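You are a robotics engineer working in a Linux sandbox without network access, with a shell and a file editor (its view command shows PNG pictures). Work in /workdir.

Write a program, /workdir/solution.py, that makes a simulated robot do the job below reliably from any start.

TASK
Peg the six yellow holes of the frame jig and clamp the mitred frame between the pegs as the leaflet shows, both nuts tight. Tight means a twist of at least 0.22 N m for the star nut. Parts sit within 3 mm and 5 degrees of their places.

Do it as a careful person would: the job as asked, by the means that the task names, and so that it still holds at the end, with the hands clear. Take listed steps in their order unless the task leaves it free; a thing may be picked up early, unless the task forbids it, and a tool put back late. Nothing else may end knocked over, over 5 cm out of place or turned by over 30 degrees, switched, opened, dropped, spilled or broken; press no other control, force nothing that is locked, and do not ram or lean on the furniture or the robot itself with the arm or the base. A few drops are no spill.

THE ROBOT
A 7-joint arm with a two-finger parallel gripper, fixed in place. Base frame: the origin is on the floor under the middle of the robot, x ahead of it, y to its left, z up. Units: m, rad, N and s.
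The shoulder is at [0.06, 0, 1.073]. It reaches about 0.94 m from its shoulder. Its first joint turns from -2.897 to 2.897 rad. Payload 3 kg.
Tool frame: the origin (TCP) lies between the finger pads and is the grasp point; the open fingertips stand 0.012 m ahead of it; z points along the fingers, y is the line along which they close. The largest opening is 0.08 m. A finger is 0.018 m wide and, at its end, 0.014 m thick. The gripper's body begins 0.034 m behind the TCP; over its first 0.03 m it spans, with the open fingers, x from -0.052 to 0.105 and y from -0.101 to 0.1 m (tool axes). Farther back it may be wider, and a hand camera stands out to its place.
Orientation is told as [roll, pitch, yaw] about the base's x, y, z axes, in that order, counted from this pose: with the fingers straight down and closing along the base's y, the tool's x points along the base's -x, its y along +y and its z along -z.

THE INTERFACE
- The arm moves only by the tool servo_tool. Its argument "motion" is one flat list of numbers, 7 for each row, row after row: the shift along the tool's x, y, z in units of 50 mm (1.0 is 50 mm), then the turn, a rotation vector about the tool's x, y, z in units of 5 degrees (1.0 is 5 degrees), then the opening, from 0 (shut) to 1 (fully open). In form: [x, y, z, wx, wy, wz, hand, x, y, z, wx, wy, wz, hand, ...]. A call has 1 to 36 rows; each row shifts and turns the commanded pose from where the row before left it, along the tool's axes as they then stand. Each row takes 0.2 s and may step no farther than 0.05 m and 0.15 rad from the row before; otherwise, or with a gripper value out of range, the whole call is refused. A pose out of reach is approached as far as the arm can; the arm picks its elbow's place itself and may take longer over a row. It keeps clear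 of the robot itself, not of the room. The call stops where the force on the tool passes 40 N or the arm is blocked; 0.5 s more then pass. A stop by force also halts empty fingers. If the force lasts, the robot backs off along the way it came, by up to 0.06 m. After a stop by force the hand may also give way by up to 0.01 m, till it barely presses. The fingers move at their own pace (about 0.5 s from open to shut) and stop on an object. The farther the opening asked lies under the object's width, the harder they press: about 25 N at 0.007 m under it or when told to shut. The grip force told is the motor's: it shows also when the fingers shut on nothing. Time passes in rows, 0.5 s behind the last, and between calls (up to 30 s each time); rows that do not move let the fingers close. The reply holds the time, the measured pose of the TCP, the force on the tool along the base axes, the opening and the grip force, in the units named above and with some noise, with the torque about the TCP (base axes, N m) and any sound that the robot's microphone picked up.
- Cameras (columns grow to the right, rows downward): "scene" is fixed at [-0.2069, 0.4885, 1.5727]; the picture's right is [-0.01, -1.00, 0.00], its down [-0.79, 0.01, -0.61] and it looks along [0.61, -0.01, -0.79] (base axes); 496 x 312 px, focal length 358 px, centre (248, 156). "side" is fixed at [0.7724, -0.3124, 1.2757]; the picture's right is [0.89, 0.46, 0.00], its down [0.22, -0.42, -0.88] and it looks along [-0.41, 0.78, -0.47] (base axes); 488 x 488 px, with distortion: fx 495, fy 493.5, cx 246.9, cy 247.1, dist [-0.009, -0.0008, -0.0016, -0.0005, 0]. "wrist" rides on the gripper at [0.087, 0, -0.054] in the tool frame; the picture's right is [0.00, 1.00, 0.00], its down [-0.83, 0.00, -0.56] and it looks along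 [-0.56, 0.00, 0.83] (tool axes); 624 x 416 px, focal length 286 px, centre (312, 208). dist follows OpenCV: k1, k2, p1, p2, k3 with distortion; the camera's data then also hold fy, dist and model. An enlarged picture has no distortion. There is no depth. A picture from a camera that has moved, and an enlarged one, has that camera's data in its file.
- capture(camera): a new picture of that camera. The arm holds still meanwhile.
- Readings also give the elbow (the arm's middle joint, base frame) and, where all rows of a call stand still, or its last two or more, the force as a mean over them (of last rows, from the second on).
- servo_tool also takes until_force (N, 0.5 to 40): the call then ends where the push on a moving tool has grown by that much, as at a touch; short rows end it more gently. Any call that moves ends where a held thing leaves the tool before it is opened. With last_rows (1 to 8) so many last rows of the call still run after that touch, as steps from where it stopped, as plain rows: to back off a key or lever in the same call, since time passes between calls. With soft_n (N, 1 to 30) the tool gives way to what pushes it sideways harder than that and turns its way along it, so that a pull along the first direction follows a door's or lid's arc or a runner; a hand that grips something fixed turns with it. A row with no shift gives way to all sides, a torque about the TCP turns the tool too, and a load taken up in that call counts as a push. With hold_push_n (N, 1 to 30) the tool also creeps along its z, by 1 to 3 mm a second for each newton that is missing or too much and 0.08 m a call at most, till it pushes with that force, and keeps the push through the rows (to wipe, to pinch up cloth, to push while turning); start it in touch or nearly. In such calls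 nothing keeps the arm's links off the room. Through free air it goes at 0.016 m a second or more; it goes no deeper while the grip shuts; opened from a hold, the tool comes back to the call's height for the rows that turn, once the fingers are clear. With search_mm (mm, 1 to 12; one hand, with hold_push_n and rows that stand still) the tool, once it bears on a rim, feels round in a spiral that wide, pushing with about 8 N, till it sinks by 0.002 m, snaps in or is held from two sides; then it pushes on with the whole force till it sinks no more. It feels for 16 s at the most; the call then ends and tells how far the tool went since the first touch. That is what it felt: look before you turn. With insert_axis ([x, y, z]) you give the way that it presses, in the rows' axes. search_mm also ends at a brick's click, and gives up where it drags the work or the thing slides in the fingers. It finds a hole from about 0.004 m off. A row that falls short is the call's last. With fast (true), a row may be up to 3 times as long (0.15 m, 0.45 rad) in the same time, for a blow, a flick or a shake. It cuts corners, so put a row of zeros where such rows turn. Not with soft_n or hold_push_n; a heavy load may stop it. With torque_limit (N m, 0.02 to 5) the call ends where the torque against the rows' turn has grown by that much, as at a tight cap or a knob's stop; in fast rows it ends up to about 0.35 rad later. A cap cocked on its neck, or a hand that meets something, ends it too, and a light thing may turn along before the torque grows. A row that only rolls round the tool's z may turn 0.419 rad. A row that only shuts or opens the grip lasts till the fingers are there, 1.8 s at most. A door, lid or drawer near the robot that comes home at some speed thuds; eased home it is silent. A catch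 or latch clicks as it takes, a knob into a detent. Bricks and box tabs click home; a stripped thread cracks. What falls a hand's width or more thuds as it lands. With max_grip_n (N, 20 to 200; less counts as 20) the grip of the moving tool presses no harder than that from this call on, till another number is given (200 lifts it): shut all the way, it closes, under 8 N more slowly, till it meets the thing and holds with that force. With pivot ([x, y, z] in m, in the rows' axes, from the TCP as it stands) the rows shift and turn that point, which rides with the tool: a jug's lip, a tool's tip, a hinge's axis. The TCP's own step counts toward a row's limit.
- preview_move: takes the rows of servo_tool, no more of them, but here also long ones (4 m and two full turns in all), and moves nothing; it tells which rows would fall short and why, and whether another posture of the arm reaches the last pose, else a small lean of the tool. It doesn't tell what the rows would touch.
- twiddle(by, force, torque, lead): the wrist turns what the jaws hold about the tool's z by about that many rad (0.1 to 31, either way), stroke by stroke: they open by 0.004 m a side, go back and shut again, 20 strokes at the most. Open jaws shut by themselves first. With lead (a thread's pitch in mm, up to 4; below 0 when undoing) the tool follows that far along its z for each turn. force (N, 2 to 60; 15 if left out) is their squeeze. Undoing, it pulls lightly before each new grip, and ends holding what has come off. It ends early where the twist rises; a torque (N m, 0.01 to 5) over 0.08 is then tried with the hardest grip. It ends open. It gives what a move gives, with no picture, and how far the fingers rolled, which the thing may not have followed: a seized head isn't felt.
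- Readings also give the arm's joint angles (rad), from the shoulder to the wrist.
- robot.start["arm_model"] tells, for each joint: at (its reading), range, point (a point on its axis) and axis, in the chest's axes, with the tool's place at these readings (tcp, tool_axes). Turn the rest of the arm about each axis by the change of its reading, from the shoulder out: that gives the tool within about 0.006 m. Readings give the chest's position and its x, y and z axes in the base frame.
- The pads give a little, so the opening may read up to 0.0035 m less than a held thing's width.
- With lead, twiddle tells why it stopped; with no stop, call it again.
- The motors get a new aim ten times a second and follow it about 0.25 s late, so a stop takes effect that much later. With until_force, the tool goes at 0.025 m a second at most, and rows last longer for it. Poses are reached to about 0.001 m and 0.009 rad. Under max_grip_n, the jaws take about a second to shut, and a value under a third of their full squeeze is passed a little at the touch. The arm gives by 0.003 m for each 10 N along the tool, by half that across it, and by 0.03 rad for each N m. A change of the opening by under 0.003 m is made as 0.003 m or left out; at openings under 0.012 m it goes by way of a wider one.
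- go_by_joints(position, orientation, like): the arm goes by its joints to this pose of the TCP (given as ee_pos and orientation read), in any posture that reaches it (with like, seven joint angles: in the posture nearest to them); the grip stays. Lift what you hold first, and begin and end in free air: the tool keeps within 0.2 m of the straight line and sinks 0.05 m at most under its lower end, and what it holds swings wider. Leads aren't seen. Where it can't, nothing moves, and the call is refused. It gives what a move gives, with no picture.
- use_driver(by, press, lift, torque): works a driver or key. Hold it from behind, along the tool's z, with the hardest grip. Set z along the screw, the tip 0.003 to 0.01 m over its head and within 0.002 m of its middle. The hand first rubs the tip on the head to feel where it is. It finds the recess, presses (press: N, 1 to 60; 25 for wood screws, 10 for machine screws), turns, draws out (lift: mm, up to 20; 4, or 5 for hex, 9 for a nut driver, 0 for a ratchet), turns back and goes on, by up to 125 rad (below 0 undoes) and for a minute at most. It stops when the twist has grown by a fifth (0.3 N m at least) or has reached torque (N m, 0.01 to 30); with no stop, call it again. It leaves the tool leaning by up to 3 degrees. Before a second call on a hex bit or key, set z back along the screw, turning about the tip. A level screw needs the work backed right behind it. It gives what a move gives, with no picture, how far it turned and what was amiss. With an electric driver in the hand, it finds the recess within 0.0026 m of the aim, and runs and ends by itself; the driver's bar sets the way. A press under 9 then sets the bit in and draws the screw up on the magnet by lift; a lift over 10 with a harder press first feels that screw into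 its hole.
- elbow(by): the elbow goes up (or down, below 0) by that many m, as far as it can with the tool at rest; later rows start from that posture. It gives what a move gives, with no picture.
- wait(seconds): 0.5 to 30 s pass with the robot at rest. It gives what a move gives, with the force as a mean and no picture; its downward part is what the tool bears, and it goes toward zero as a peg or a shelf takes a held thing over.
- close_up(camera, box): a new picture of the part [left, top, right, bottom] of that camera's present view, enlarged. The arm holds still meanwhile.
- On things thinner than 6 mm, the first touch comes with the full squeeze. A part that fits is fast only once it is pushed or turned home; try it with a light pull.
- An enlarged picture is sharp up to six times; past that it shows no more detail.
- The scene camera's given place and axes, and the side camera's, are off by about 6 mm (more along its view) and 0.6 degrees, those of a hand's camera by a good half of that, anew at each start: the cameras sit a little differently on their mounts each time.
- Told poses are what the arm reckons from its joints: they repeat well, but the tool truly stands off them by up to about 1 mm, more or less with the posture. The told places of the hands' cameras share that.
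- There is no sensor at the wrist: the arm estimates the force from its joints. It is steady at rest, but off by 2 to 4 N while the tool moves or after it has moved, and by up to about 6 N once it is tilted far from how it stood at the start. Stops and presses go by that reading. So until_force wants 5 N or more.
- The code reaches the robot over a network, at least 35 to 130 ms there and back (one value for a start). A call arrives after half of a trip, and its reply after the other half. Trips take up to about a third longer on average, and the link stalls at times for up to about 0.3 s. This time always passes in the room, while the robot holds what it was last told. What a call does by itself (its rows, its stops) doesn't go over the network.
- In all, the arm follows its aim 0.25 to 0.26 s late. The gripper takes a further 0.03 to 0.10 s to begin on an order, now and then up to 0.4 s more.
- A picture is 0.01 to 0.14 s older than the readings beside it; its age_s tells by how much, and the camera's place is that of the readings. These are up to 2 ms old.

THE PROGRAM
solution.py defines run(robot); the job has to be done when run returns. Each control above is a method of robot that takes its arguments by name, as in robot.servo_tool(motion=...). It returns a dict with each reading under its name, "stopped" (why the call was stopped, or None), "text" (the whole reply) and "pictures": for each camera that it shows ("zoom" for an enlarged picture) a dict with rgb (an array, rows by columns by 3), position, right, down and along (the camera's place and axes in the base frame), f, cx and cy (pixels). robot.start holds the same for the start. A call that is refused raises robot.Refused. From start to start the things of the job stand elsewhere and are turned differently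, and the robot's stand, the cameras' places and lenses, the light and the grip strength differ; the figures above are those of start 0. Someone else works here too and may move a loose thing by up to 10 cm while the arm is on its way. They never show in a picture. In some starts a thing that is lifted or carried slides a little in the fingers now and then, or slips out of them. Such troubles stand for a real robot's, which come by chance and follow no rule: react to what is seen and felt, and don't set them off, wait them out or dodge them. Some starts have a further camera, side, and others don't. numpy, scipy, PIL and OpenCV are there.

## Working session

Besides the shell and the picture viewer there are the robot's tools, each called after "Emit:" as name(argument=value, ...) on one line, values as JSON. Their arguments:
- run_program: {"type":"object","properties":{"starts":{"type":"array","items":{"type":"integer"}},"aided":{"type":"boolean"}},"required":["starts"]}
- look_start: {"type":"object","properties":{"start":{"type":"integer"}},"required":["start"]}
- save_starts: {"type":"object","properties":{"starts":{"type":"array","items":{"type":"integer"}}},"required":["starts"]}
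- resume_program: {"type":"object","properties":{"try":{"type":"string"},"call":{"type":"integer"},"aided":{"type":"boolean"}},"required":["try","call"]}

Start 0 reads:
t: 0.0
ee_pos: [0.3696, 0.3318, 1.0489]
orientation: [0.0, 0.0, 0.0]
contact_force: [0.0, 0.0, 0.0]
ft_torque: [0.0, 0.0, 0.0]
opening: 0.08
grip_force: 0.1
joint angles: [0.815, -0.255, 0.005, 2.412, 0.002, 0.984, 0.819]
elbow: [0.0601, 0.0, 1.3999]
chest position: [0.0001, 0.0001, 1.073]
chest axes: [[1.0, 0.0, 0.0], [0.0, 1.0, 0.0], [0.0, 0.0, 1.0]]
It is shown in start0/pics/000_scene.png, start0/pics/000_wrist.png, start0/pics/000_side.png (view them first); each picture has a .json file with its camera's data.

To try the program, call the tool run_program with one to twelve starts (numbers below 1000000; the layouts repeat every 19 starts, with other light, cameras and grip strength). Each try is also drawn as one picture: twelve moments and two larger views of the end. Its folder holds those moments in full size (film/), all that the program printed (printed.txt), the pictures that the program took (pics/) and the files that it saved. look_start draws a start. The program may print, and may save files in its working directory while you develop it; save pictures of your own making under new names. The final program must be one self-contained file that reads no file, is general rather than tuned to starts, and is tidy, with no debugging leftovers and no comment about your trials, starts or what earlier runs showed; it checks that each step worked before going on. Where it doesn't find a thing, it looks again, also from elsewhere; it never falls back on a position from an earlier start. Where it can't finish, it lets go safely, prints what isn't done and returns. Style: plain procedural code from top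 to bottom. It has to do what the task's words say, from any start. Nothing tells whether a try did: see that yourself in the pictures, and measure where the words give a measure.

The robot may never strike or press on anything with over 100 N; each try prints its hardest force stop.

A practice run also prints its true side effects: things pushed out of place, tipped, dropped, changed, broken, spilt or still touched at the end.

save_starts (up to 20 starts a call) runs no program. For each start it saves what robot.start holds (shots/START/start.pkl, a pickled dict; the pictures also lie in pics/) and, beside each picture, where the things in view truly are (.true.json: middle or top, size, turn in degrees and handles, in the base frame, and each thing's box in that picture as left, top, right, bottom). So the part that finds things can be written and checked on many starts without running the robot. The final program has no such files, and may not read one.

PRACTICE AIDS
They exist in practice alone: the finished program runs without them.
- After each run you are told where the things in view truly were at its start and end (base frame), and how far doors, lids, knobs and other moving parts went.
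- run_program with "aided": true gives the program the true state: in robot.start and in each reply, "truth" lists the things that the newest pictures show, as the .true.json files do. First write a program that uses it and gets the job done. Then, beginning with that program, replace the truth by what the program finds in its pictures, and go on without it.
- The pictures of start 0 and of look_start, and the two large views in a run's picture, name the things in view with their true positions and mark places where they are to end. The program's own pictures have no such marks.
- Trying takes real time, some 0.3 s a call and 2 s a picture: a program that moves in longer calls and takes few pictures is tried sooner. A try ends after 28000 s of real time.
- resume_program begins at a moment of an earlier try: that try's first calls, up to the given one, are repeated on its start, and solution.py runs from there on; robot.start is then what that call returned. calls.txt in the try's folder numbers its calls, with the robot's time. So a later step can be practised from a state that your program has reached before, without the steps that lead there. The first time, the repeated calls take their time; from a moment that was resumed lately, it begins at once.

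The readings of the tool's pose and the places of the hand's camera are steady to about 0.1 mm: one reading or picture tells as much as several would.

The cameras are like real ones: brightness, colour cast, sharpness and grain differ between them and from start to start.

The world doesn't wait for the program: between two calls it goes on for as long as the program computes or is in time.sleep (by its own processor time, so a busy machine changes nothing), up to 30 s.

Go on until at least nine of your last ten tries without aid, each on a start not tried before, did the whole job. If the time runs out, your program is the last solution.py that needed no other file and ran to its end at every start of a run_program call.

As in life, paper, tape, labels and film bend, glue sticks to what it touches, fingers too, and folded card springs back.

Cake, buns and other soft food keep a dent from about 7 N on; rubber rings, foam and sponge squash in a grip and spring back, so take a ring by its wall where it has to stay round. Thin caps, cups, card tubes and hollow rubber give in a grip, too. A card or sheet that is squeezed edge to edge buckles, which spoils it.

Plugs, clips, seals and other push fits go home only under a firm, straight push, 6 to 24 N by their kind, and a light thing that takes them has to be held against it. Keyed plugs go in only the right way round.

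```bash
cd /workdir; ls -laR . | head -60; cat start0/pics/*.json
```

```text
.:
total 16
drwxr-xr-x  4 agent agent 4096 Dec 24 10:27 .
drwxr-xr-x 22 root  root  4096 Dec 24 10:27 ..
drwxr-xr-x  2 agent agent 4096 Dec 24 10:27 pics
drwxr-xr-x  3 agent agent 4096 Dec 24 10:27 start0

./pics:
total 8
drwxr-xr-x 2 agent agent 4096 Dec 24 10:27 .
drwxr-xr-x 4 agent agent 4096 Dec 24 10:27 ..

./start0:
total 12
drwxr-xr-x 3 agent agent 4096 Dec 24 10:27 .
drwxr-xr-x 4 agent agent 4096 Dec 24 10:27 ..
drwxr-xr-x 2 agent agent 4096 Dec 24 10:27 pics

./start0/pics:
total 1004
drwxr-xr-x 2 agent agent   4096 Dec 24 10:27 .
drwxr-xr-x 3 agent agent   4096 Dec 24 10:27 ..
-rw-r--r-- 1 agent agent    199 Jan  1  1970 000_scene.json
-rw-r--r-- 1 agent agent 264697 Jan  1  1970 000_scene.png
-rw-r--r-- 1 agent agent    277 Jan  1  1970 000_side.json
-rw-r--r-- 1 agent agent 404590 Jan  1  1970 000_side.png
-rw-r--r-- 1 agent agent    191 Jan  1  1970 000_wrist.json
-rw-r--r-- 1 agent agent 332670 Jan  1  1970 000_wrist.png
{"position": [-0.2069, 0.4885, 1.5727], "right": [-0.014, -0.9999, 0.0], "down": [-0.7933, 0.0111, -0.6087], "along": [0.6087, -0.0085, -0.7934], "f": 357.7, "cx": 248.0, "cy": 156.0, "age_s": 0.016}{"position": [0.7724, -0.3124, 1.2757], "right": [0.8863, 0.463, 0.0], "down": [0.2195, -0.4202, -0.8805], "along": [-0.4077, 0.7804, -0.4741], "f": 495.0, "cx": 246.9, "cy": 247.1, "fy": 493.5, "dist": [-0.009, -0.0008, -0.0016, -0.0005, 0], "model": "radial", "age_s": 0.027}{"position": [0.2831, 0.3315, 1.102], "right": [-0.0002, 1.0, 0.0001], "down": [0.827, 0.0001, 0.5623], "along": [0.5623, 0.0002, -0.827], "f": 286.2, "cx": 312.0, "cy": 208.0, "age_s": 0.04}
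```

View /workdir/start0/pics/000_scene.png

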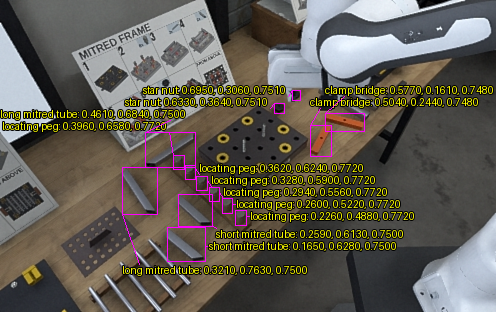

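View /workdir/start0/pics/000_wrist.png

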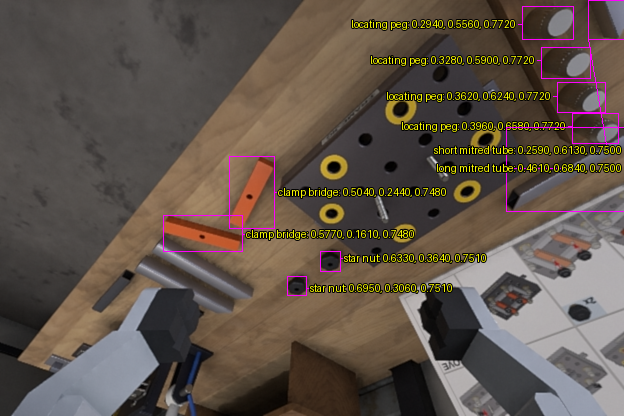

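View /workdir/start0/pics/000_side.png

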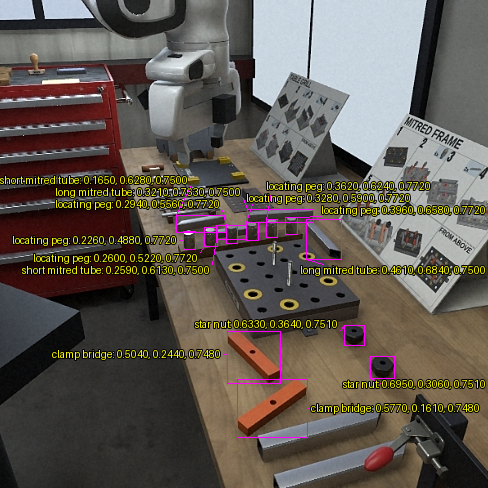

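Emit:
save_starts(starts=[0,1,2,3,4,5,6,7,8,9,10,11,12,13,14,15,16,17,18])

```text
shots/0: start.pkl, pics/000_scene.true.json, pics/000_wrist.true.json, pics/000_side.true.json
shots/1: start.pkl, pics/000_scene.true.json, pics/000_wrist.true.json, pics/000_side.true.json
shots/2: start.pkl, pics/000_scene.true.json, pics/000_wrist.true.json, pics/000_side.true.json
shots/3: start.pkl, pics/000_scene.true.json, pics/000_wrist.true.json, pics/000_side.true.json
shots/4: start.pkl, pics/000_scene.true.json, pics/000_wrist.true.json, pics/000_side.true.json
shots/5: start.pkl, pics/000_scene.true.json, pics/000_wrist.true.json, pics/000_side.true.json
shots/6: start.pkl, pics/000_scene.true.json, pics/000_wrist.true.json, pics/000_side.true.json
shots/7: start.pkl, pics/000_scene.true.json, pics/000_wrist.true.json, pics/000_side.true.json
shots/8: start.pkl, pics/000_scene.true.json, pics/000_wrist.true.json, pics/000_side.true.json
shots/9: start.pkl, pics/000_scene.true.json, pics/000_wrist.true.json, pics/000_side.true.json
shots/10: start.pkl, pics/000_scene.true.json, pics/000_wrist.true.json, pics/000_side.true.json
shots/11: start.pkl, pics/000_scene.true.json, pics/000_wrist.true.json, pics/000_side.true.json
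shots/12: start.pkl, pics/000_scene.true.json, pics/000_wrist.true.json, pics/000_side.true.json
shots/13: start.pkl, pics/000_scene.true.json, pics/000_wrist.true.json, pics/000_side.true.json
shots/14: start.pkl, pics/000_scene.true.json, pics/000_wrist.true.json, pics/000_side.true.json
shots/15: start.pkl, pics/000_scene.true.json, pics/000_wrist.true.json, pics/000_side.true.json
shots/16: start.pkl, pics/000_scene.true.json, pics/000_wrist.true.json, pics/000_side.true.json
shots/17: start.pkl, pics/000_scene.true.json, pics/000_wrist.true.json, pics/000_side.true.json
shots/18: start.pkl, pics/000_scene.true.json, pics/000_wrist.true.json, pics/000_side.true.json
```

```bash
cd /workdir; nproc; free -g; python3 -c "import cv2,scipy,numpy,sys;print(cv2.__version__,scipy.__version__,numpy.__version__,sys.version)"; pip list 2>/dev/null | head -50
```

```text
2
               total        used        free      shared  buff/cache   available
Mem:               3           0           3           0           0           3
Swap:              0           0           0
4.12.0 1.16.1 2.3.5 3.13.15 (main, Aug  5 2026, 12:25:43) [GCC 15.3.0]
```

```bash
cd /workdir; ls shots/0 shots/0/pics; cat shots/0/pics/000_scene.true.json; echo; cat shots/0/pics/000_wrist.true.json; python3 -c "
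import pickle
s=pickle.load(open('shots/0/start.pkl','rb'))
for k,v in s.items():
    if k=='pictures':
        for n,p in v.items(): print(n,{a:(b.shape if hasattr(b,'shape') else b) for a,b in p.items()})
    else: print(k,v)
"
```

```text
shots/0:
pics
start.pkl

shots/0/pics:
000_scene.json
000_scene.png
000_scene.true.json
000_side.json
000_side.png
000_side.true.json
000_wrist.json
000_wrist.png
000_wrist.true.json
{"time_s": 0.0, "things": [{"name": "locating peg", "centre": [0.226, 0.488, 0.772], "size": [0.025, 0.025, 0.052], "yaw": -45.0, "tilt": 0, "foot_top_z": [0.746, 0.798], "box": [235, 210, 246, 225]}, {"name": "locating peg", "centre": [0.26, 0.522, 0.772], "size": [0.025, 0.025, 0.052], "yaw": -45.0, "tilt": 0, "foot_top_z": [0.746, 0.798], "box": [222, 198, 232, 213]}, {"name": "locating peg", "centre": [0.294, 0.556, 0.772], "size": [0.025, 0.025, 0.052], "yaw": -45.0, "tilt": 0, "foot_top_z": [0.746, 0.798], "box": [209, 187, 219, 201]}, {"name": "locating peg", "centre": [0.328, 0.59, 0.772], "size": [0.025, 0.025, 0.052], "yaw": -45.0, "tilt": 0, "foot_top_z": [0.746, 0.798], "box": [196, 176, 207, 190]}, {"name": "locating peg", "centre": [0.362, 0.624, 0.772], "size": [0.025, 0.025, 0.052], "yaw": -45.0, "tilt": 0, "foot_top_z": [0.746, 0.798], "box": [185, 165, 195, 179]}, {"name": "locating peg", "centre": [0.396, 0.658, 0.772], "size": [0.025, 0.025, 0.052], "yaw": -45.0, "tilt": 0, "foot_top_z": [0.746, 0.798], "box": [173, 155, 184, 169]}, {"name": "long mitred tube", "centre": [0.461, 0.684, 0.75], "size": [0.174, 0.02, 0.02], "yaw": 133.0, "tilt": 0, "foot_top_z": [0.74, 0.76], "box": [145, 132, 195, 167]}, {"name": "long mitred tube", "centre": [0.321, 0.763, 0.75], "size": [0.174, 0.02, 0.02], "yaw": 36.0, "tilt": 0, "foot_top_z": [0.74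, 0.76], "box": [122, 167, 157, 214]}, {"name": "short mitred tube", "centre": [0.259, 0.613, 0.75], "size": [0.124, 0.02, 0.02], "yaw": 46.0, "tilt": 0, "foot_top_z": [0.74, 0.76], "box": [178, 194, 212, 226]}, {"name": "short mitred tube", "centre": [0.165, 0.628, 0.75], "size": [0.124, 0.02, 0.02], "yaw": 51.0, "tilt": 0, "foot_top_z": [0.74, 0.76], "box": [167, 227, 205, 261]}, {"name": "clamp bridge", "centre": [0.504, 0.244, 0.748], "size": [0.022, 0.116, 0.016], "yaw": -119.0, "tilt": 0, "foot_top_z": [0.74, 0.756], "box": [310, 125, 331, 156]}, {"name": "clamp bridge", "centre": [0.577, 0.161, 0.748], "size": [0.022, 0.116, 0.016], "yaw": -21.0, "tilt": 0, "foot_top_z": [0.74, 0.756], "box": [325, 113, 364, 131]}, {"name": "star nut", "centre": [0.633, 0.364, 0.751], "size": [0.034, 0.034, 0.022], "yaw": -34.0, "tilt": 0, "foot_top_z": [0.74, 0.762], "box": [274, 103, 284, 113]}, {"name": "star nut", "centre": [0.695, 0.306, 0.751], "size": [0.034, 0.034, 0.022], "yaw": -74.0, "tilt": 0, "foot_top_z": [0.74, 0.762], "box": [292, 90, 300, 100]}]}
{"time_s": 0.0, "things": [{"name": "locating peg", "centre": [0.226, 0.488, 0.772], "size": [0.025, 0.025, 0.052], "yaw": -45.0, "tilt": 0, "foot_top_z": [0.746, 0.798]}, {"name": "locating peg", "centre": [0.26, 0.522, 0.772], "size": [0.025, 0.025, 0.052], "yaw": -45.0, "tilt": 0, "foot_top_z": [0.746, 0.798]}, {"name": "locating peg", "centre": [0.294, 0.556, 0.772], "size": [0.025, 0.025, 0.052], "yaw": -45.0, "tilt": 0, "foot_top_z": [0.746, 0.798], "box": [522, 6, 573, 39]}, {"name": "locating peg", "centre": [0.328, 0.59, 0.772], "size": [0.025, 0.025, 0.052], "yaw": -45.0, "tilt": 0, "foot_top_z": [0.746, 0.798], "box": [541, 47, 590, 78]}, {"name": "locating peg", "centre": [0.362, 0.624, 0.772], "size": [0.025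, 0.025, 0.052], "yaw": -45.0, "tilt": 0, "foot_top_z": [0.746, 0.798], "box": [557, 82, 605, 112]}, {"name": "locating peg", "centre": [0.396, 0.658, 0.772], "size": [0.025, 0.025, 0.052], "yaw": -45.0, "tilt": 0, "foot_top_z": [0.746, 0.798], "box": [572, 113, 618, 143]}, {"name": "long mitred tube", "centre": [0.461, 0.684, 0.75], "size": [0.174, 0.02, 0.02], "yaw": 133.0, "tilt": 0, "foot_top_z": [0.74, 0.76], "box": [506, 127, 624, 211]}, {"name": "long mitred tube", "centre": [0.321, 0.763, 0.75], "size": [0.174, 0.02, 0.02], "yaw": 36.0, "tilt": 0, "foot_top_z": [0.74, 0.76]}, {"name": "short mitred tube", "centre": [0.259, 0.613, 0.75], "size": [0.124, 0.02, 0.02], "yaw": 46.0, "tilt": 0, "foot_top_z": [0.74, 0.76], "box": [588, 0, 624, 39]}, {"name": "short mitred tube", "centre": [0.165, 0.628, 0.75], "size": [0.124, 0.02, 0.02], "yaw": 51.0, "tilt": 0, "foot_top_z": [0.74, 0.76]}, {"name": "clamp bridge", "centre": [0.504, 0.244, 0.748], "size": [0.022, 0.116, 0.016], "yaw": -119.0, "tilt": 0, "foot_top_z": [0.74, 0.756], "box": [229, 156, 274, 228]}, {"name": "clamp bridge", "centre": [0.577, 0.161, 0.748], "size": [0.022, 0.116, 0.016], "yaw": -21.0, "tilt": 0, "foot_top_z": [0.74, 0.756], "box": [163, 215, 242, 251]}, {"name": "star nut", "centre": [0.633, 0.364, 0.751], "size": [0.034, 0.034, 0.022], "yaw": -34.0, "tilt": 0, "foot_top_z": [0.74, 0.762], "box": [320, 251, 340, 271]}, {"name": "star nut", "centre": [0.695, 0.306, 0.751], "size": [0.034, 0.034, 0.022], "yaw": -74.0, "tilt": 0, "foot_top_z": [0.74, 0.762], "box": [287, 276, 306, 295]}]}stopped None
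text t: 0.0
ee_pos: [0.3696, 0.3318, 1.0489]
orientation: [0.0, 0.0, 0.0]
contact_force: [0.0, 0.0, 0.0]
ft_torque: [0.0, 0.0, 0.0]
opening: 0.08
grip_force: 0.1
joint angles: [0.815, -0.255, 0.005, 2.412, 0.002, 0.984, 0.819]
elbow: [0.0601, 0.0, 1.3999]
chest position: [0.0001, 0.0001, 1.073]
chest axes: [[1.0, 0.0, 0.0], [0.0, 1.0, 0.0], [0.0, 0.0, 1.0]]
t 0.0
ee_pos [0.3696, 0.3318, 1.0489]
orientation [0.0, 0.0, 0.0]
contact_force [0.0, 0.0, 0.0]
ft_torque [0.0, 0.0, 0.0]
opening 0.08
grip_force 0.1
joint angles [0.815, -0.255, 0.005, 2.412, 0.002, 0.984, 0.819]
elbow [0.0601, 0.0, 1.3999]
chest position [0.0001, 0.0001, 1.073]
chest axes [[1.0, 0.0, 0.0], [0.0, 1.0, 0.0], [0.0, 0.0, 1.0]]
scene {'position': (3,), 'right': (3,), 'down': (3,), 'along': (3,), 'f': 357.7, 'cx': 248.0, 'cy': 156.0, 'age_s': 0.016, 'rgb': (312, 496, 3)}
wrist {'position': (3,), 'right': (3,), 'down': (3,), 'along': (3,), 'f': 286.2, 'cx': 312.0, 'cy': 208.0, 'age_s': 0.04, 'rgb': (416, 624, 3)}
side {'position': (3,), 'right': (3,), 'down': (3,), 'along': (3,), 'f': 495.0, 'cx': 246.9, 'cy': 247.1, 'fy': 493.5, 'dist': (5,), 'model': 'radial', 'age_s': 0.027, 'rgb': (488, 488, 3)}
arm_model {'at': [0.81472, -0.25517, 0.00489, 2.41257, 0.00157, 0.98437, 0.81856], 'range': [[-2.86234, 2.86234], [-1.72788, 1.72788], [-2.86234, 2.86234], [0.10472, 3.03687], [-2.86234, 2.86234], [-0.57596, 3.12414], [-3.64774, 2.07694]], 'point': [[0.06, 0.0, 0.0], [0.06, 0.0, 0.0], [0.0053, -0.058, 0.3058], [0.0598, 0.0003, 0.3266], [0.3094, 0.2673, 0.1828], [0.3094, 0.2673, 0.1828], [0.3695, 0.3315, 0.0758]], 'axis': [[0.0, 0.0, 1.0], [-0.7276, 0.6861, 0.0], [-0.1732, -0.1836, 0.9676], [-0.7307, 0.6827, -0.0012], [0.5691, 0.6081, -0.5535], [-0.7302, 0.6833, 0.0], [0.0, 0.0, -1.0]], 'slides': [False, False,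 False, False, False, False, False], 'tcp': [0.3695, 0.3315, -0.0242], 'tool_axes': [[-1.0, 0.0001, 0.0], [0.0001, 1.0, 0.0], [0.0, 0.0, -1.0]]}
```

```bash
cd /workdir; python3 -c "
import pickle,numpy as np,cv2
from PIL import Image
for cam in ['scene','wrist']:
  ims=[]
  for i in range(19):
    s=pickle.load(open(f'shots/{i}/start.pkl','rb'))
    im=s['pictures'][cam]['rgb']
    if cam=='scene': print(i,s['ee_pos'],s['orientation'],im.shape,s['pictures']['wrist']['rgb'].shape,s['pictures']['wrist']['f'],s['pictures']['scene']['position'],s['pictures']['scene']['f'],list(s['pictures']), s['chest_position'] if 'chest_position' in s else '')
    im=cv2.resize(im,(496,330)).copy()
    cv2.putText(im,str(i),(5,25),0,0.8,(255,255,0),2)
    ims.append(im)
  ims.append(ims[0]*0)
  Image.fromarray(np.vstack([np.hstack(ims[r*4:r*4+4]) for r in range(5)])).save(f'all_{cam}.png')
"
```

```text
0 [0.3696, 0.3318, 1.0489] [0.0, 0.0, 0.0] (312, 496, 3) (416, 624, 3) 286.2 [-0.2069  0.4885  1.5727] 357.7 ['scene', 'wrist', 'side'] 
1 [0.393, 0.2782, 1.0637] [0.0, 0.0, 0.0] (312, 496, 3) (416, 624, 3) 286.2 [ 0.6691 -0.3031  1.4931] 428.6 ['scene', 'wrist', 'side'] 
2 [0.393, 0.1183, 1.0556] [-0.002, 0.001, 0.002] (312, 496, 3) (416, 624, 3) 286.2 [-0.0446  0.7312  1.6255] 373.7 ['scene', 'wrist', 'side'] 
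3 [0.4241, 0.1841, 1.1] [0.0, 0.002, -0.002] (312, 496, 3) (416, 624, 3) 286.2 [-0.6222  0.5639  1.5811] 428.6 ['scene', 'wrist', 'side'] 
4 [0.1793, 0.3423, 1.0375] [0.002, -0.002, 0.002] (312, 496, 3) (416, 624, 3) 286.2 [-0.1084  0.6807  1.5428] 359.9 ['scene', 'wrist', 'side'] 
5 [0.4968, 0.2402, 1.1045] [0.0, 0.0, -0.002] (312, 496, 3) (416, 624, 3) 286.2 [-0.2494  0.614   1.3971] 359.3 ['scene', 'wrist', 'side'] 
6 [0.402, 0.118, 1.031] [0.0, 0.0, 0.0] (312, 496, 3) (416, 624, 3) 286.2 [-0.3726  0.5328  1.9487] 428.6 ['scene', 'wrist', 'side'] 
7 [0.0417, 0.4564, 1.0524] [0.0, 0.0, 0.0] (312, 496, 3) (416, 624, 3) 286.2 [ 0.5694 -0.2748  1.5444] 381.9 ['scene', 'wrist', 'side'] 
8 [0.1334, 0.3772, 1.0429] [0.0, 0.0, -0.002] (312, 496, 3) (416, 624, 3) 286.2 [-0.0443  0.6244  1.6405] 385.8 ['scene', 'wrist', 'side'] 
9 [0.4371, 0.2098, 1.0475] [0.0, 0.0, 0.0] (312, 496, 3) (416, 624, 3) 286.2 [-0.0823 -0.7206  1.5955] 428.6 ['scene', 'wrist', 'side'] 
10 [-0.1036, 0.4317, 1.0186] [0.0, 0.0, 0.0] (312, 496, 3) (416, 624, 3) 286.2 [-0.2157  0.719   1.6437] 330.4 ['scene', 'wrist', 'side'] 
11 [0.2236, 0.458, 1.0205] [0.0, 0.0, 0.0] (312, 496, 3) (416, 624, 3) 286.2 [ 0.5402 -0.0939  1.6724] 428.6 ['scene', 'wrist', 'side'] 
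12 [-0.0462, 0.4212, 1.0662] [0.002, 0.0, 0.001] (312, 496, 3) (416, 624, 3) 286.2 [-0.2125  0.569   1.6047] 322.3 ['scene', 'wrist', 'side'] 
13 [-0.0582, 0.3992, 1.0272] [0.0, 0.002, -0.002] (312, 496, 3) (416, 624, 3) 286.2 [ 0.753  -0.1691  1.5158] 350.5 ['scene', 'wrist', 'side'] 
14 [0.4621, 0.2556, 1.0733] [0.0, 0.0, -0.002] (312, 496, 3) (416, 624, 3) 286.2 [ 0.0893 -0.9582  1.6658] 428.6 ['scene', 'wrist', 'side'] 
15 [0.4439, 0.1614, 1.0659] [0.0, 0.0, -0.002] (312, 496, 3) (416, 624, 3) 286.2 [-0.567   0.6177  1.7662] 428.6 ['scene', 'wrist', 'side'] 
16 [0.3635, 0.3214, 1.1176] [0.0, 0.0, 0.0] (312, 496, 3) (416, 624, 3) 286.2 [-0.5185  0.6042  1.8594] 428.6 ['scene', 'wrist', 'side'] 
17 [0.4333, 0.3413, 1.0808] [0.0, 0.0, 0.0] (312, 496, 3) (416, 624, 3) 286.2 [-0.0785  0.6092  1.6349] 332.3 ['scene', 'wrist', 'side'] 
18 [0.3308, 0.3522, 1.1029] [0.0, 0.0, 0.0] (312, 496, 3) (416, 624, 3) 286.2 [ 0.3325 -0.6728  1.366 ] 400.3 ['scene', 'wrist', 'side'] 
```

View /workdir/all_scene.png

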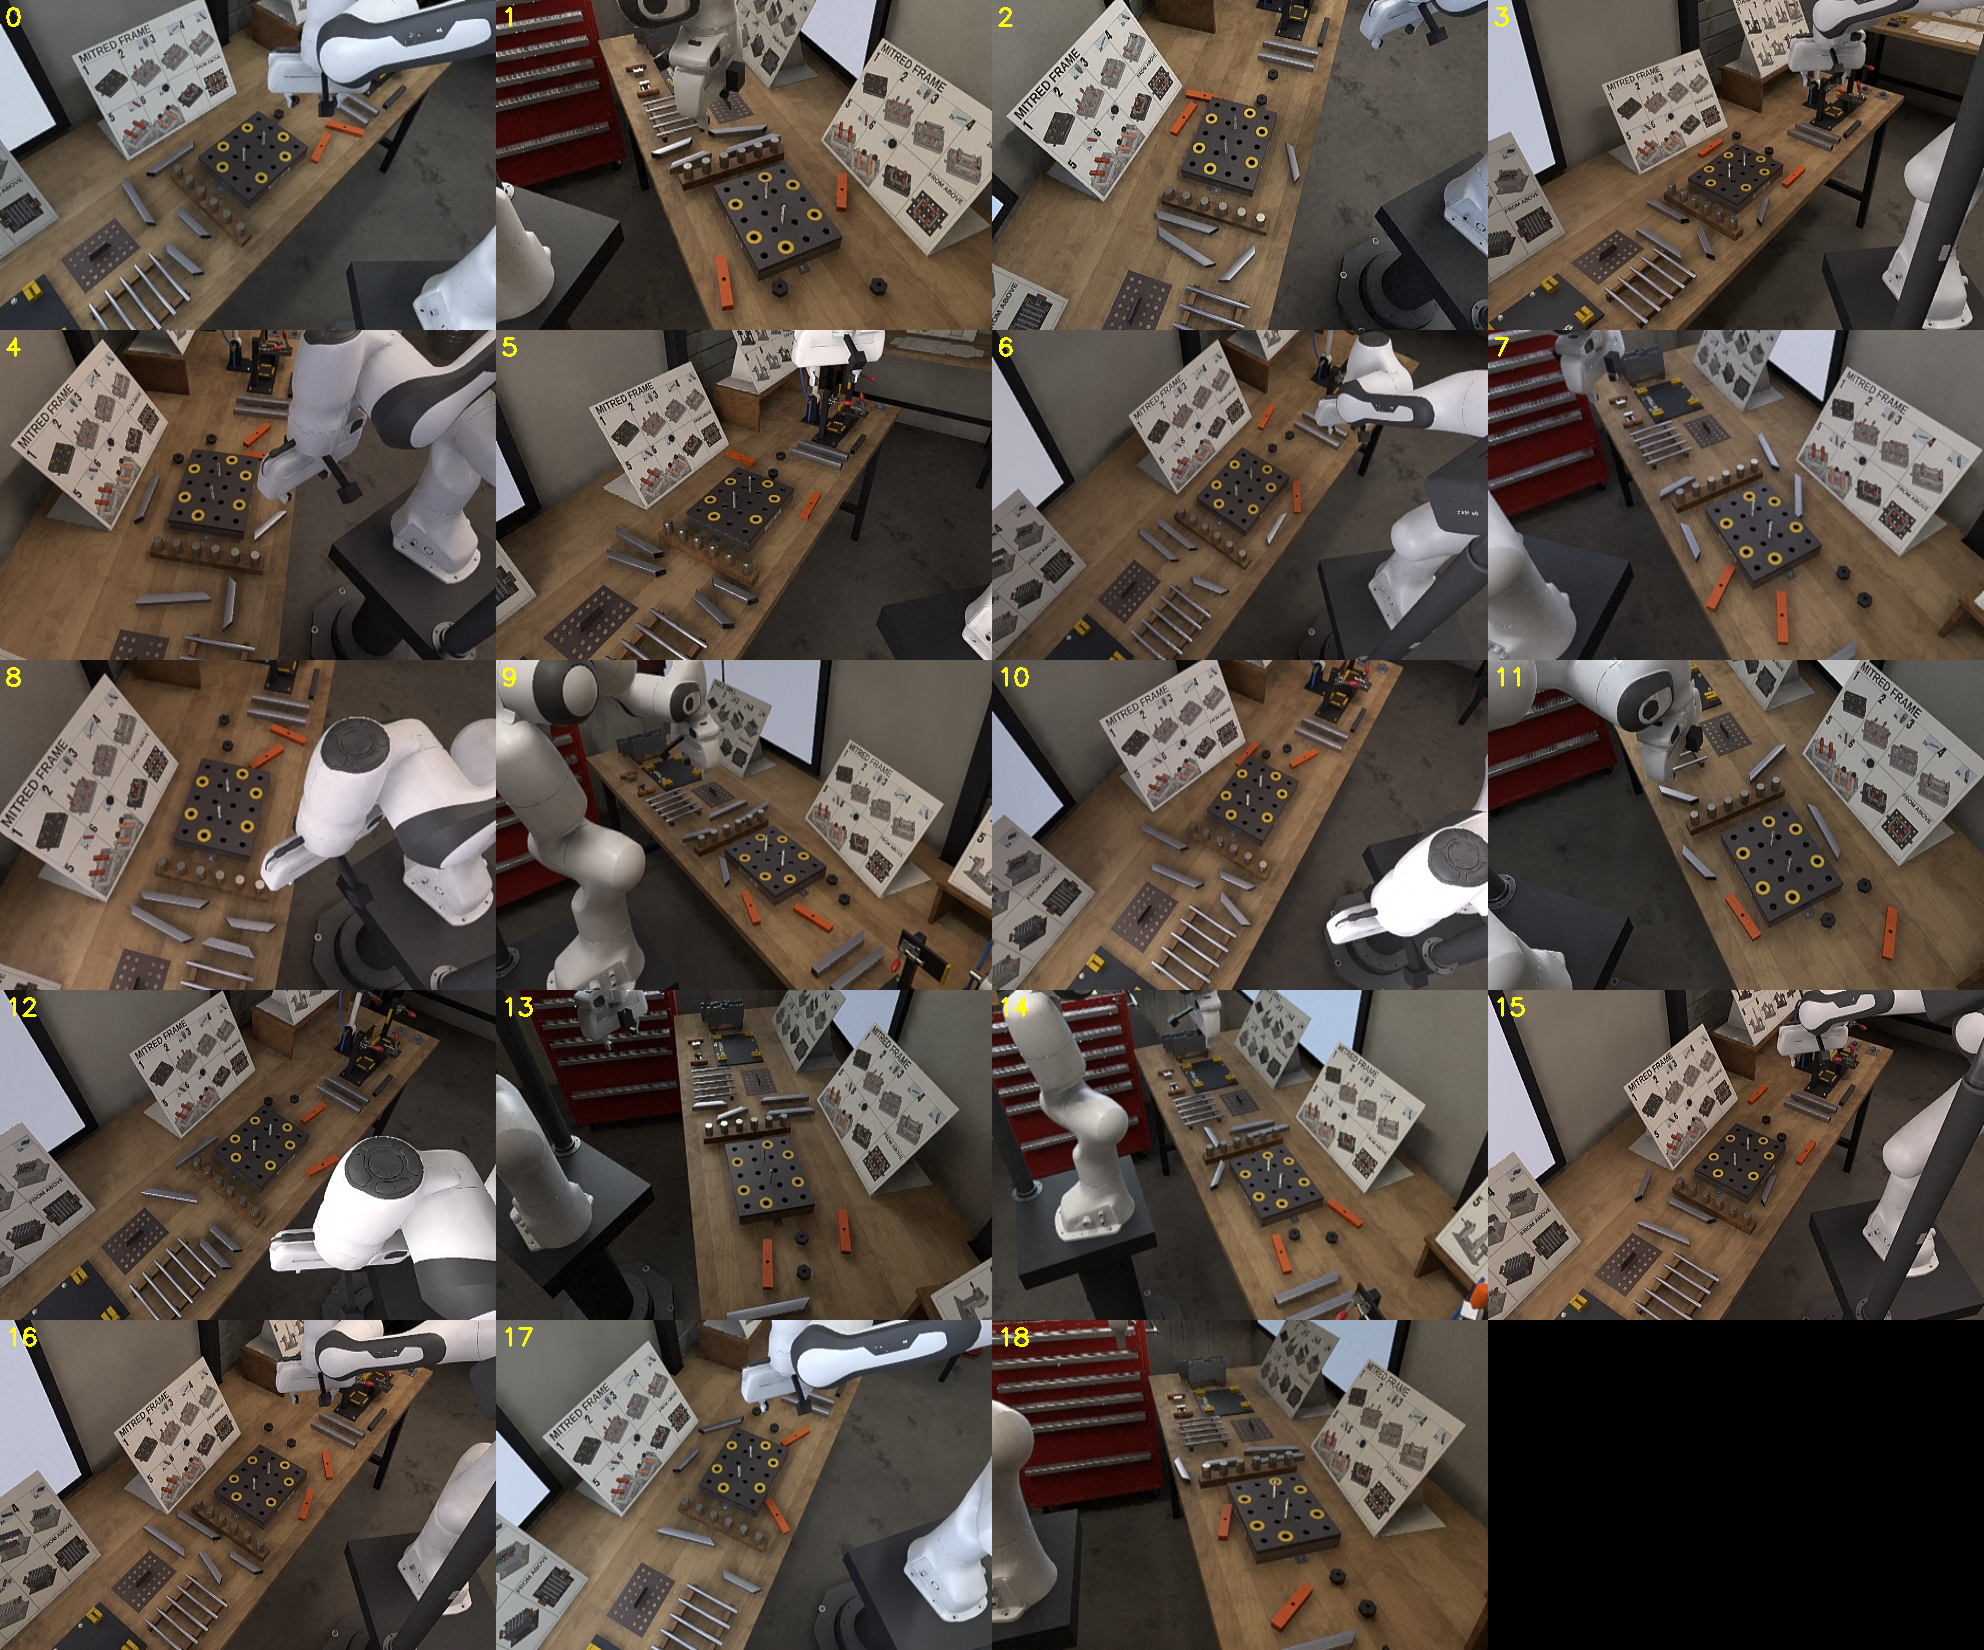

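View /workdir/all_wrist.png

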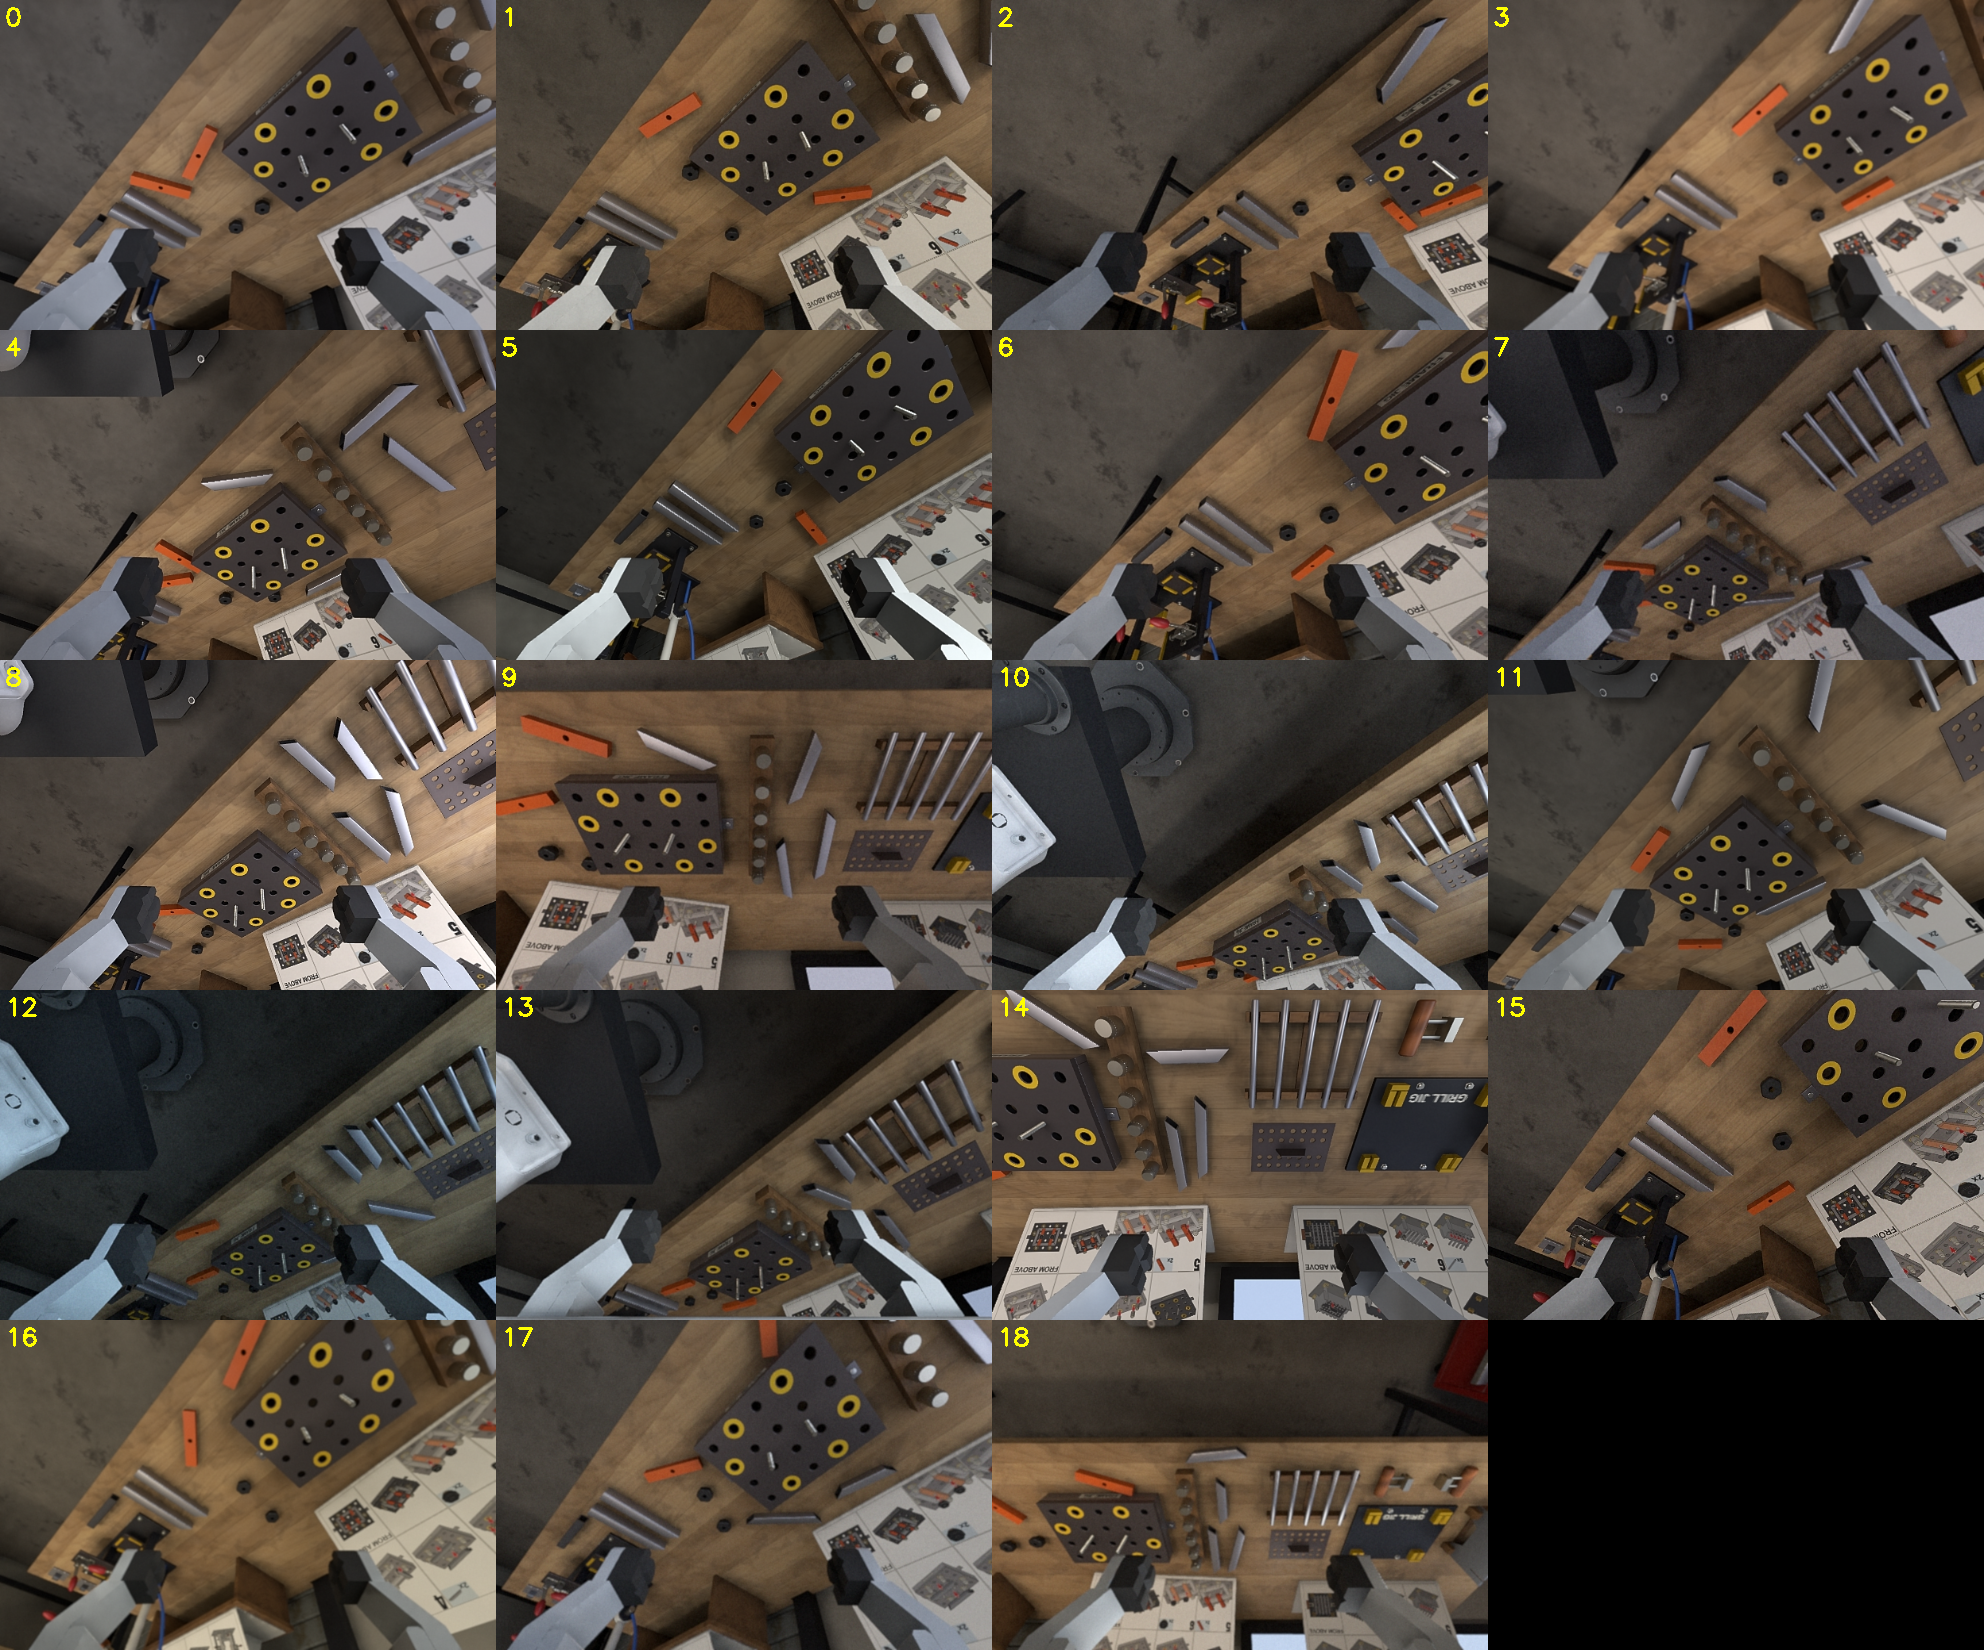

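```bash
cd /workdir; cat > tr.py <<'E'
import json,numpy as np
def truth(i):
    out={}
    for c in ['scene','wrist','side']:
        try: T=json.load(open(f'shots/{i}/pics/000_{c}.true.json'))['things']
        except Exception: continue
        for t in T: out[(t['name'],tuple(t['centre']))]=t
    return list(out.values())
if __name__=='__main__':
  for i in range(19):
    T=truth(i)
    P=np.array([t['centre'] for t in T if 'peg' in t['name']]);yaw=[t['yaw'] for t in T if 'peg' in t['name']][0]
    c=P.mean(0); a=np.radians(yaw); R=np.array([[np.cos(a),np.sin(a)],[-np.sin(a),np.cos(a)]])
    print(i,len(T),'rack',c.round(3),yaw,'robot in rack frame',(R@(np.array([0.06,0])-c[:2])).round(3))
    print('   ',' '.join(f"{t['name'].split()[0]}{tuple((R@(np.array(t['centre'])-c)[:2]*1000).round().astype(int).tolist())}@{(t['yaw']-yaw+180)%360-180:.0f}" for t in T if 'peg' not in t['name']), {(t['name'],tuple(t['size']),t['tilt']) for t in T} if i<2 else len({(t['name'],tuple(t['size']),t['tilt']) for t in T}))
E
python3 tr.py
cat > solution.py <<'E'
import numpy as np
from PIL import Image
def run(robot):
    def sv(r,n,k='zoom'):
        Image.fromarray(r['pictures'][k]['rgb']).save(n+'.png')
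        print(n,{a:(b.shape if a=='rgb' else b) for a,b in r['pictures'][k].items()})
    print(robot.start.get('truth'))
    print([a for a in dir(robot) if not a.startswith('_')])
    r=robot.close_up(camera='scene',box=[65,5,245,155]); sv(r,'leaf'); print(r['text'])
    r=robot.close_up(camera='scene',box=[65,5,165,85]); sv(r,'leaf1')
    r=robot.close_up(camera='scene',box=[140,5,240,85]); sv(r,'leaf2')
    r=robot.close_up(camera='scene',box=[95,75,195,155]); sv(r,'leaf3')
    r=robot.close_up(camera='scene',box=[165,55,245,125]); sv(r,'leaf4')
    r=robot.close_up(camera='side',box=[340,110,488,310]); sv(r,'leaf5')
    r=robot.close_up(camera='side',box=[170,190,350,350]); sv(r,'jig')
    r=robot.close_up(camera='wrist',box=[270,20,540,280]); sv(r,'jigw')
E
```

```text
0 14 rack [0.311 0.573 0.772] -45.0 robot in rack frame [ 0.228 -0.583]
    long(28, 185)@178 long(-127, 141)@81 short(-65, -8)@91 short(-142, -64)@96 clamp(369, -96)@-74 clamp(479, -103)@24 star(375, 80)@11 star(460, 83)@-29 {('short mitred tube', (0.124, 0.02, 0.02), 0), ('star nut', (0.034, 0.034, 0.022), 0), ('long mitred tube', (0.174, 0.02, 0.02), 0), ('locating peg', (0.025, 0.025, 0.052), 0), ('clamp bridge', (0.022, 0.116, 0.016), 0)}
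1 14 rack [0.347 0.467 0.772] -45.0 robot in rack frame [ 0.128 -0.533]
    long(-58, 82)@91 long(-126, 70)@-106 short(-66, -97)@97 short(-132, -121)@-82 clamp(186, 212)@-125 clamp(295, -146)@75 star(359, -51)@-116 star(437, 130)@35 {('short mitred tube', (0.124, 0.02, 0.02), 0), ('star nut', (0.034, 0.034, 0.022), 0), ('long mitred tube', (0.174, 0.02, 0.02), 0), ('locating peg', (0.025, 0.025, 0.052), 0), ('clamp bridge', (0.022, 0.116, 0.016), 0)}
2 16 rack [0.347 0.608 0.772] -45.0 robot in rack frame [ 0.227 -0.633]Traceback (most recent call last):
  File "/workdir/tr.py", line 15, in <module>
    print('   ',' '.join(f"{t['name'].split()[0]}{tuple((R@(np.array(t['centre'])-c)[:2]*1000).round().astype(int).tolist())}@{(t['yaw']-yaw+180)%360-180:.0f}" for t in T if 'peg' not in t['name']), {(t['name'],tuple(t['size']),t['tilt']) for t in T} if i<2 else len({(t['name'],tuple(t['size']),t['tilt']) for t in T}))
                ~~~~~~~~^^^^^^^^^^^^^^^^^^^^^^^^^^^^^^^^^^^^^^^^^^^^^^^^^^^^^^^^^^^^^^^^^^^^^^^^^^^^^^^^^^^^^^^^^^^^^^^^^^^^^^^^^^^^^^^^^^^^^^^^^^^^^^^^^^^^^^^^^^^^^^^^^^^^^^^^^^^^^^^^^^^^^^^^^^^^^
  File "/workdir/tr.py", line 15, in <genexpr>
    print('   ',' '.join(f"{t['name'].split()[0]}{tuple((R@(np.array(t['centre'])-c)[:2]*1000).round().astype(int).tolist())}@{(t['yaw']-yaw+180)%360-180:.0f}" for t in T if 'peg' not in t['name']), {(t['name'],tuple(t['size']),t['tilt']) for t in T} if i<2 else len({(t['name'],tuple(t['size']),t['tilt']) for t in T}))
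                                                                                                                                ~^^^^^^^
KeyError: 'yaw'
```

Emit:
run_program(starts=[0], aided=true)

```text
start 0: the program ran to its end; ended at 2 s after 8 calls; force stops 0; side effects: none; picture: runs/002_start0/film.png
truly, at the start (base frame, m): locating peg middle [0.226, 0.488, 0.772], turned -45.0 degrees; locating peg middle [0.26, 0.522, 0.772], turned -45.0 degrees; locating peg middle [0.294, 0.556, 0.772], turned -45.0 degrees; locating peg middle [0.328, 0.59, 0.772], turned -45.0 degrees; locating peg middle [0.362, 0.624, 0.772], turned -45.0 degrees; locating peg middle [0.396, 0.658, 0.772], turned -45.0 degrees; long mitred tube middle [0.461, 0.684, 0.75], turned 133.0 degrees; long mitred tube middle [0.321, 0.763, 0.75], turned 36.0 degrees; short mitred tube middle [0.259, 0.613, 0.75], turned 46.0 degrees; short mitred tube middle [0.165, 0.628, 0.75], turned 51.0 degrees; clamp bridge middle [0.504, 0.244, 0.748], turned -119.0 degrees; clamp bridge middle [0.577, 0.161, 0.748], turned -21.0 degrees; star nut middle [0.633, 0.364, 0.751], turned -34.0 degrees; star nut middle [0.695, 0.306, 0.751], turned -74.0 degrees
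truly, at the end (base frame, m): locating peg middle [0.226, 0.488, 0.772], turned -45.0 degrees; locating peg middle [0.26, 0.522, 0.772], turned -45.0 degrees; locating peg middle [0.294, 0.556, 0.772], turned -45.0 degrees; locating peg middle [0.328, 0.59, 0.772], turned -45.0 degrees; locating peg middle [0.362, 0.624, 0.772], turned -45.0 degrees; locating peg middle [0.396, 0.658, 0.772], turned -45.0 degrees; long mitred tube middle [0.461, 0.684, 0.75], turned 133.0 degrees; long mitred tube middle [0.321, 0.763, 0.75], turned 36.0 degrees; short mitred tube middle [0.259, 0.613, 0.75], turned 46.0 degrees; short mitred tube middle [0.165, 0.628, 0.75], turned 51.0 degrees; clamp bridge middle [0.504, 0.244, 0.748], turned -119.0 degrees; clamp bridge middle [0.577, 0.161, 0.748], turned -21.0 degrees; star nut middle [0.633, 0.364, 0.751], turned -34.0 degrees; star nut middle [0.695, 0.306, 0.751], turned -74.0 degrees
_top_z': [0.74, 0.756]}, {'name': 'star nut', 'centre': [0.633, 0.364, 0.751], 'size': [0.034, 0.034, 0.022], 'yaw': -34.0, 'tilt': 0, 'foot_top_z': [0.74, 0.762]}, {'name': 'star nut', 'centre': [0.695, 0.306, 0.751], 'size': [0.034, 0.034, 0.022], 'yaw': -74.0, 'tilt': 0, 'foot_top_z': [0.74, 0.762]}]
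['Refused', 'start']
leaf {'position': array([-0.2069,  0.4885,  1.5727]), 'right': array([-0.014 , -0.9999,  0.    ]), 'down': array([-0.7933,  0.0111, -0.6087]), 'along': array([ 0.6087, -0.0085, -0.7934]), 'f': 743.9, 'cx': 441.4, 'cy': 314.1, 'age_s': 0.039, 'rgb': (312, 496, 3)}
2.08 times; it has an f, cx and cy of its own
leaf1 {'position': array([-0.2069,  0.4885,  1.5727]), 'right': array([-0.014 , -0.9999,  0.    ]), 'down': array([-0.7933,  0.0111, -0.6087]), 'along': array([ 0.6087, -0.0085, -0.7934]), 'f': 1394.9, 'cx': 766.7, 'cy': 588.9, 'age_s': 0.029, 'rgb': (312, 496, 3)}
leaf2 {'position': array([-0.2069,  0.4885,  1.5727]), 'right': array([-0.014 , -0.9999,  0.    ]), 'down': array([-0.7933,  0.0111, -0.6087]), 'along': array([ 0.6087, -0.0085, -0.7934]), 'f': 1394.9, 'cx': 474.2, 'cy': 588.9, 'age_s': 0.019, 'rgb': (312, 496, 3)}
leaf3 {'position': array([-0.2069,  0.4885,  1.5727]), 'right': array([-0.014 , -0.9999,  0.    ]), 'down': array([-0.7933,  0.0111, -0.6087]), 'along': array([ 0.6087, -0.0085, -0.7934]), 'f': 1394.9, 'cx': 649.7, 'cy': 315.9, 'age_s': 0.042, 'rgb': (312, 496, 3)}
leaf4 {'position': array([-0.2069,  0.4885,  1.5727]), 'right': array([-0.014 , -0.9999,  0.    ]), 'down': array([-0.7933,  0.0111, -0.6087]), 'along': array([ 0.6087, -0.0085, -0.7934]), 'f': 1594.1, 'cx': 439.7, 'cy': 450.2, 'age_s': 0.042, 'rgb': (312, 496, 3)}
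leaf5 {'position': array([ 0.7724, -0.3124,  1.2757]), 'right': array([0.8863, 0.463 , 0.    ]), 'down': array([ 0.2195, -0.4202, -0.8805]), 'along': array([-0.4077,  0.7804, -0.4741]), 'f': 1201.3, 'cx': -117.1, 'cy': 333.9, 'age_s': 0.044, 'rgb': (488, 488, 3)}
jig {'position': array([ 0.7724, -0.3124,  1.2757]), 'right': array([0.8863, 0.463 , 0.    ]), 'down': array([ 0.2195, -0.4202, -0.8805]), 'along': array([-0.4077,  0.7804, -0.4741]), 'f': 1339.5, 'cx': 208.3, 'cy': 181.3, 'age_s': 0.02, 'rgb': (488, 488, 3)}
jigw {'position': array([0.2831, 0.3315, 1.102 ]), 'right': array([-3.e-04,  1.e+00,  1.e-04]), 'down': array([8.269e-01, 2.000e-04, 5.623e-01]), 'along': array([ 5.623e-01,  1.000e-04, -8.269e-01]), 'f': 457.9, 'cx': 163.2, 'cy': 300.8, 'age_s': 0.041, 'rgb': (416, 624, 3)}
```

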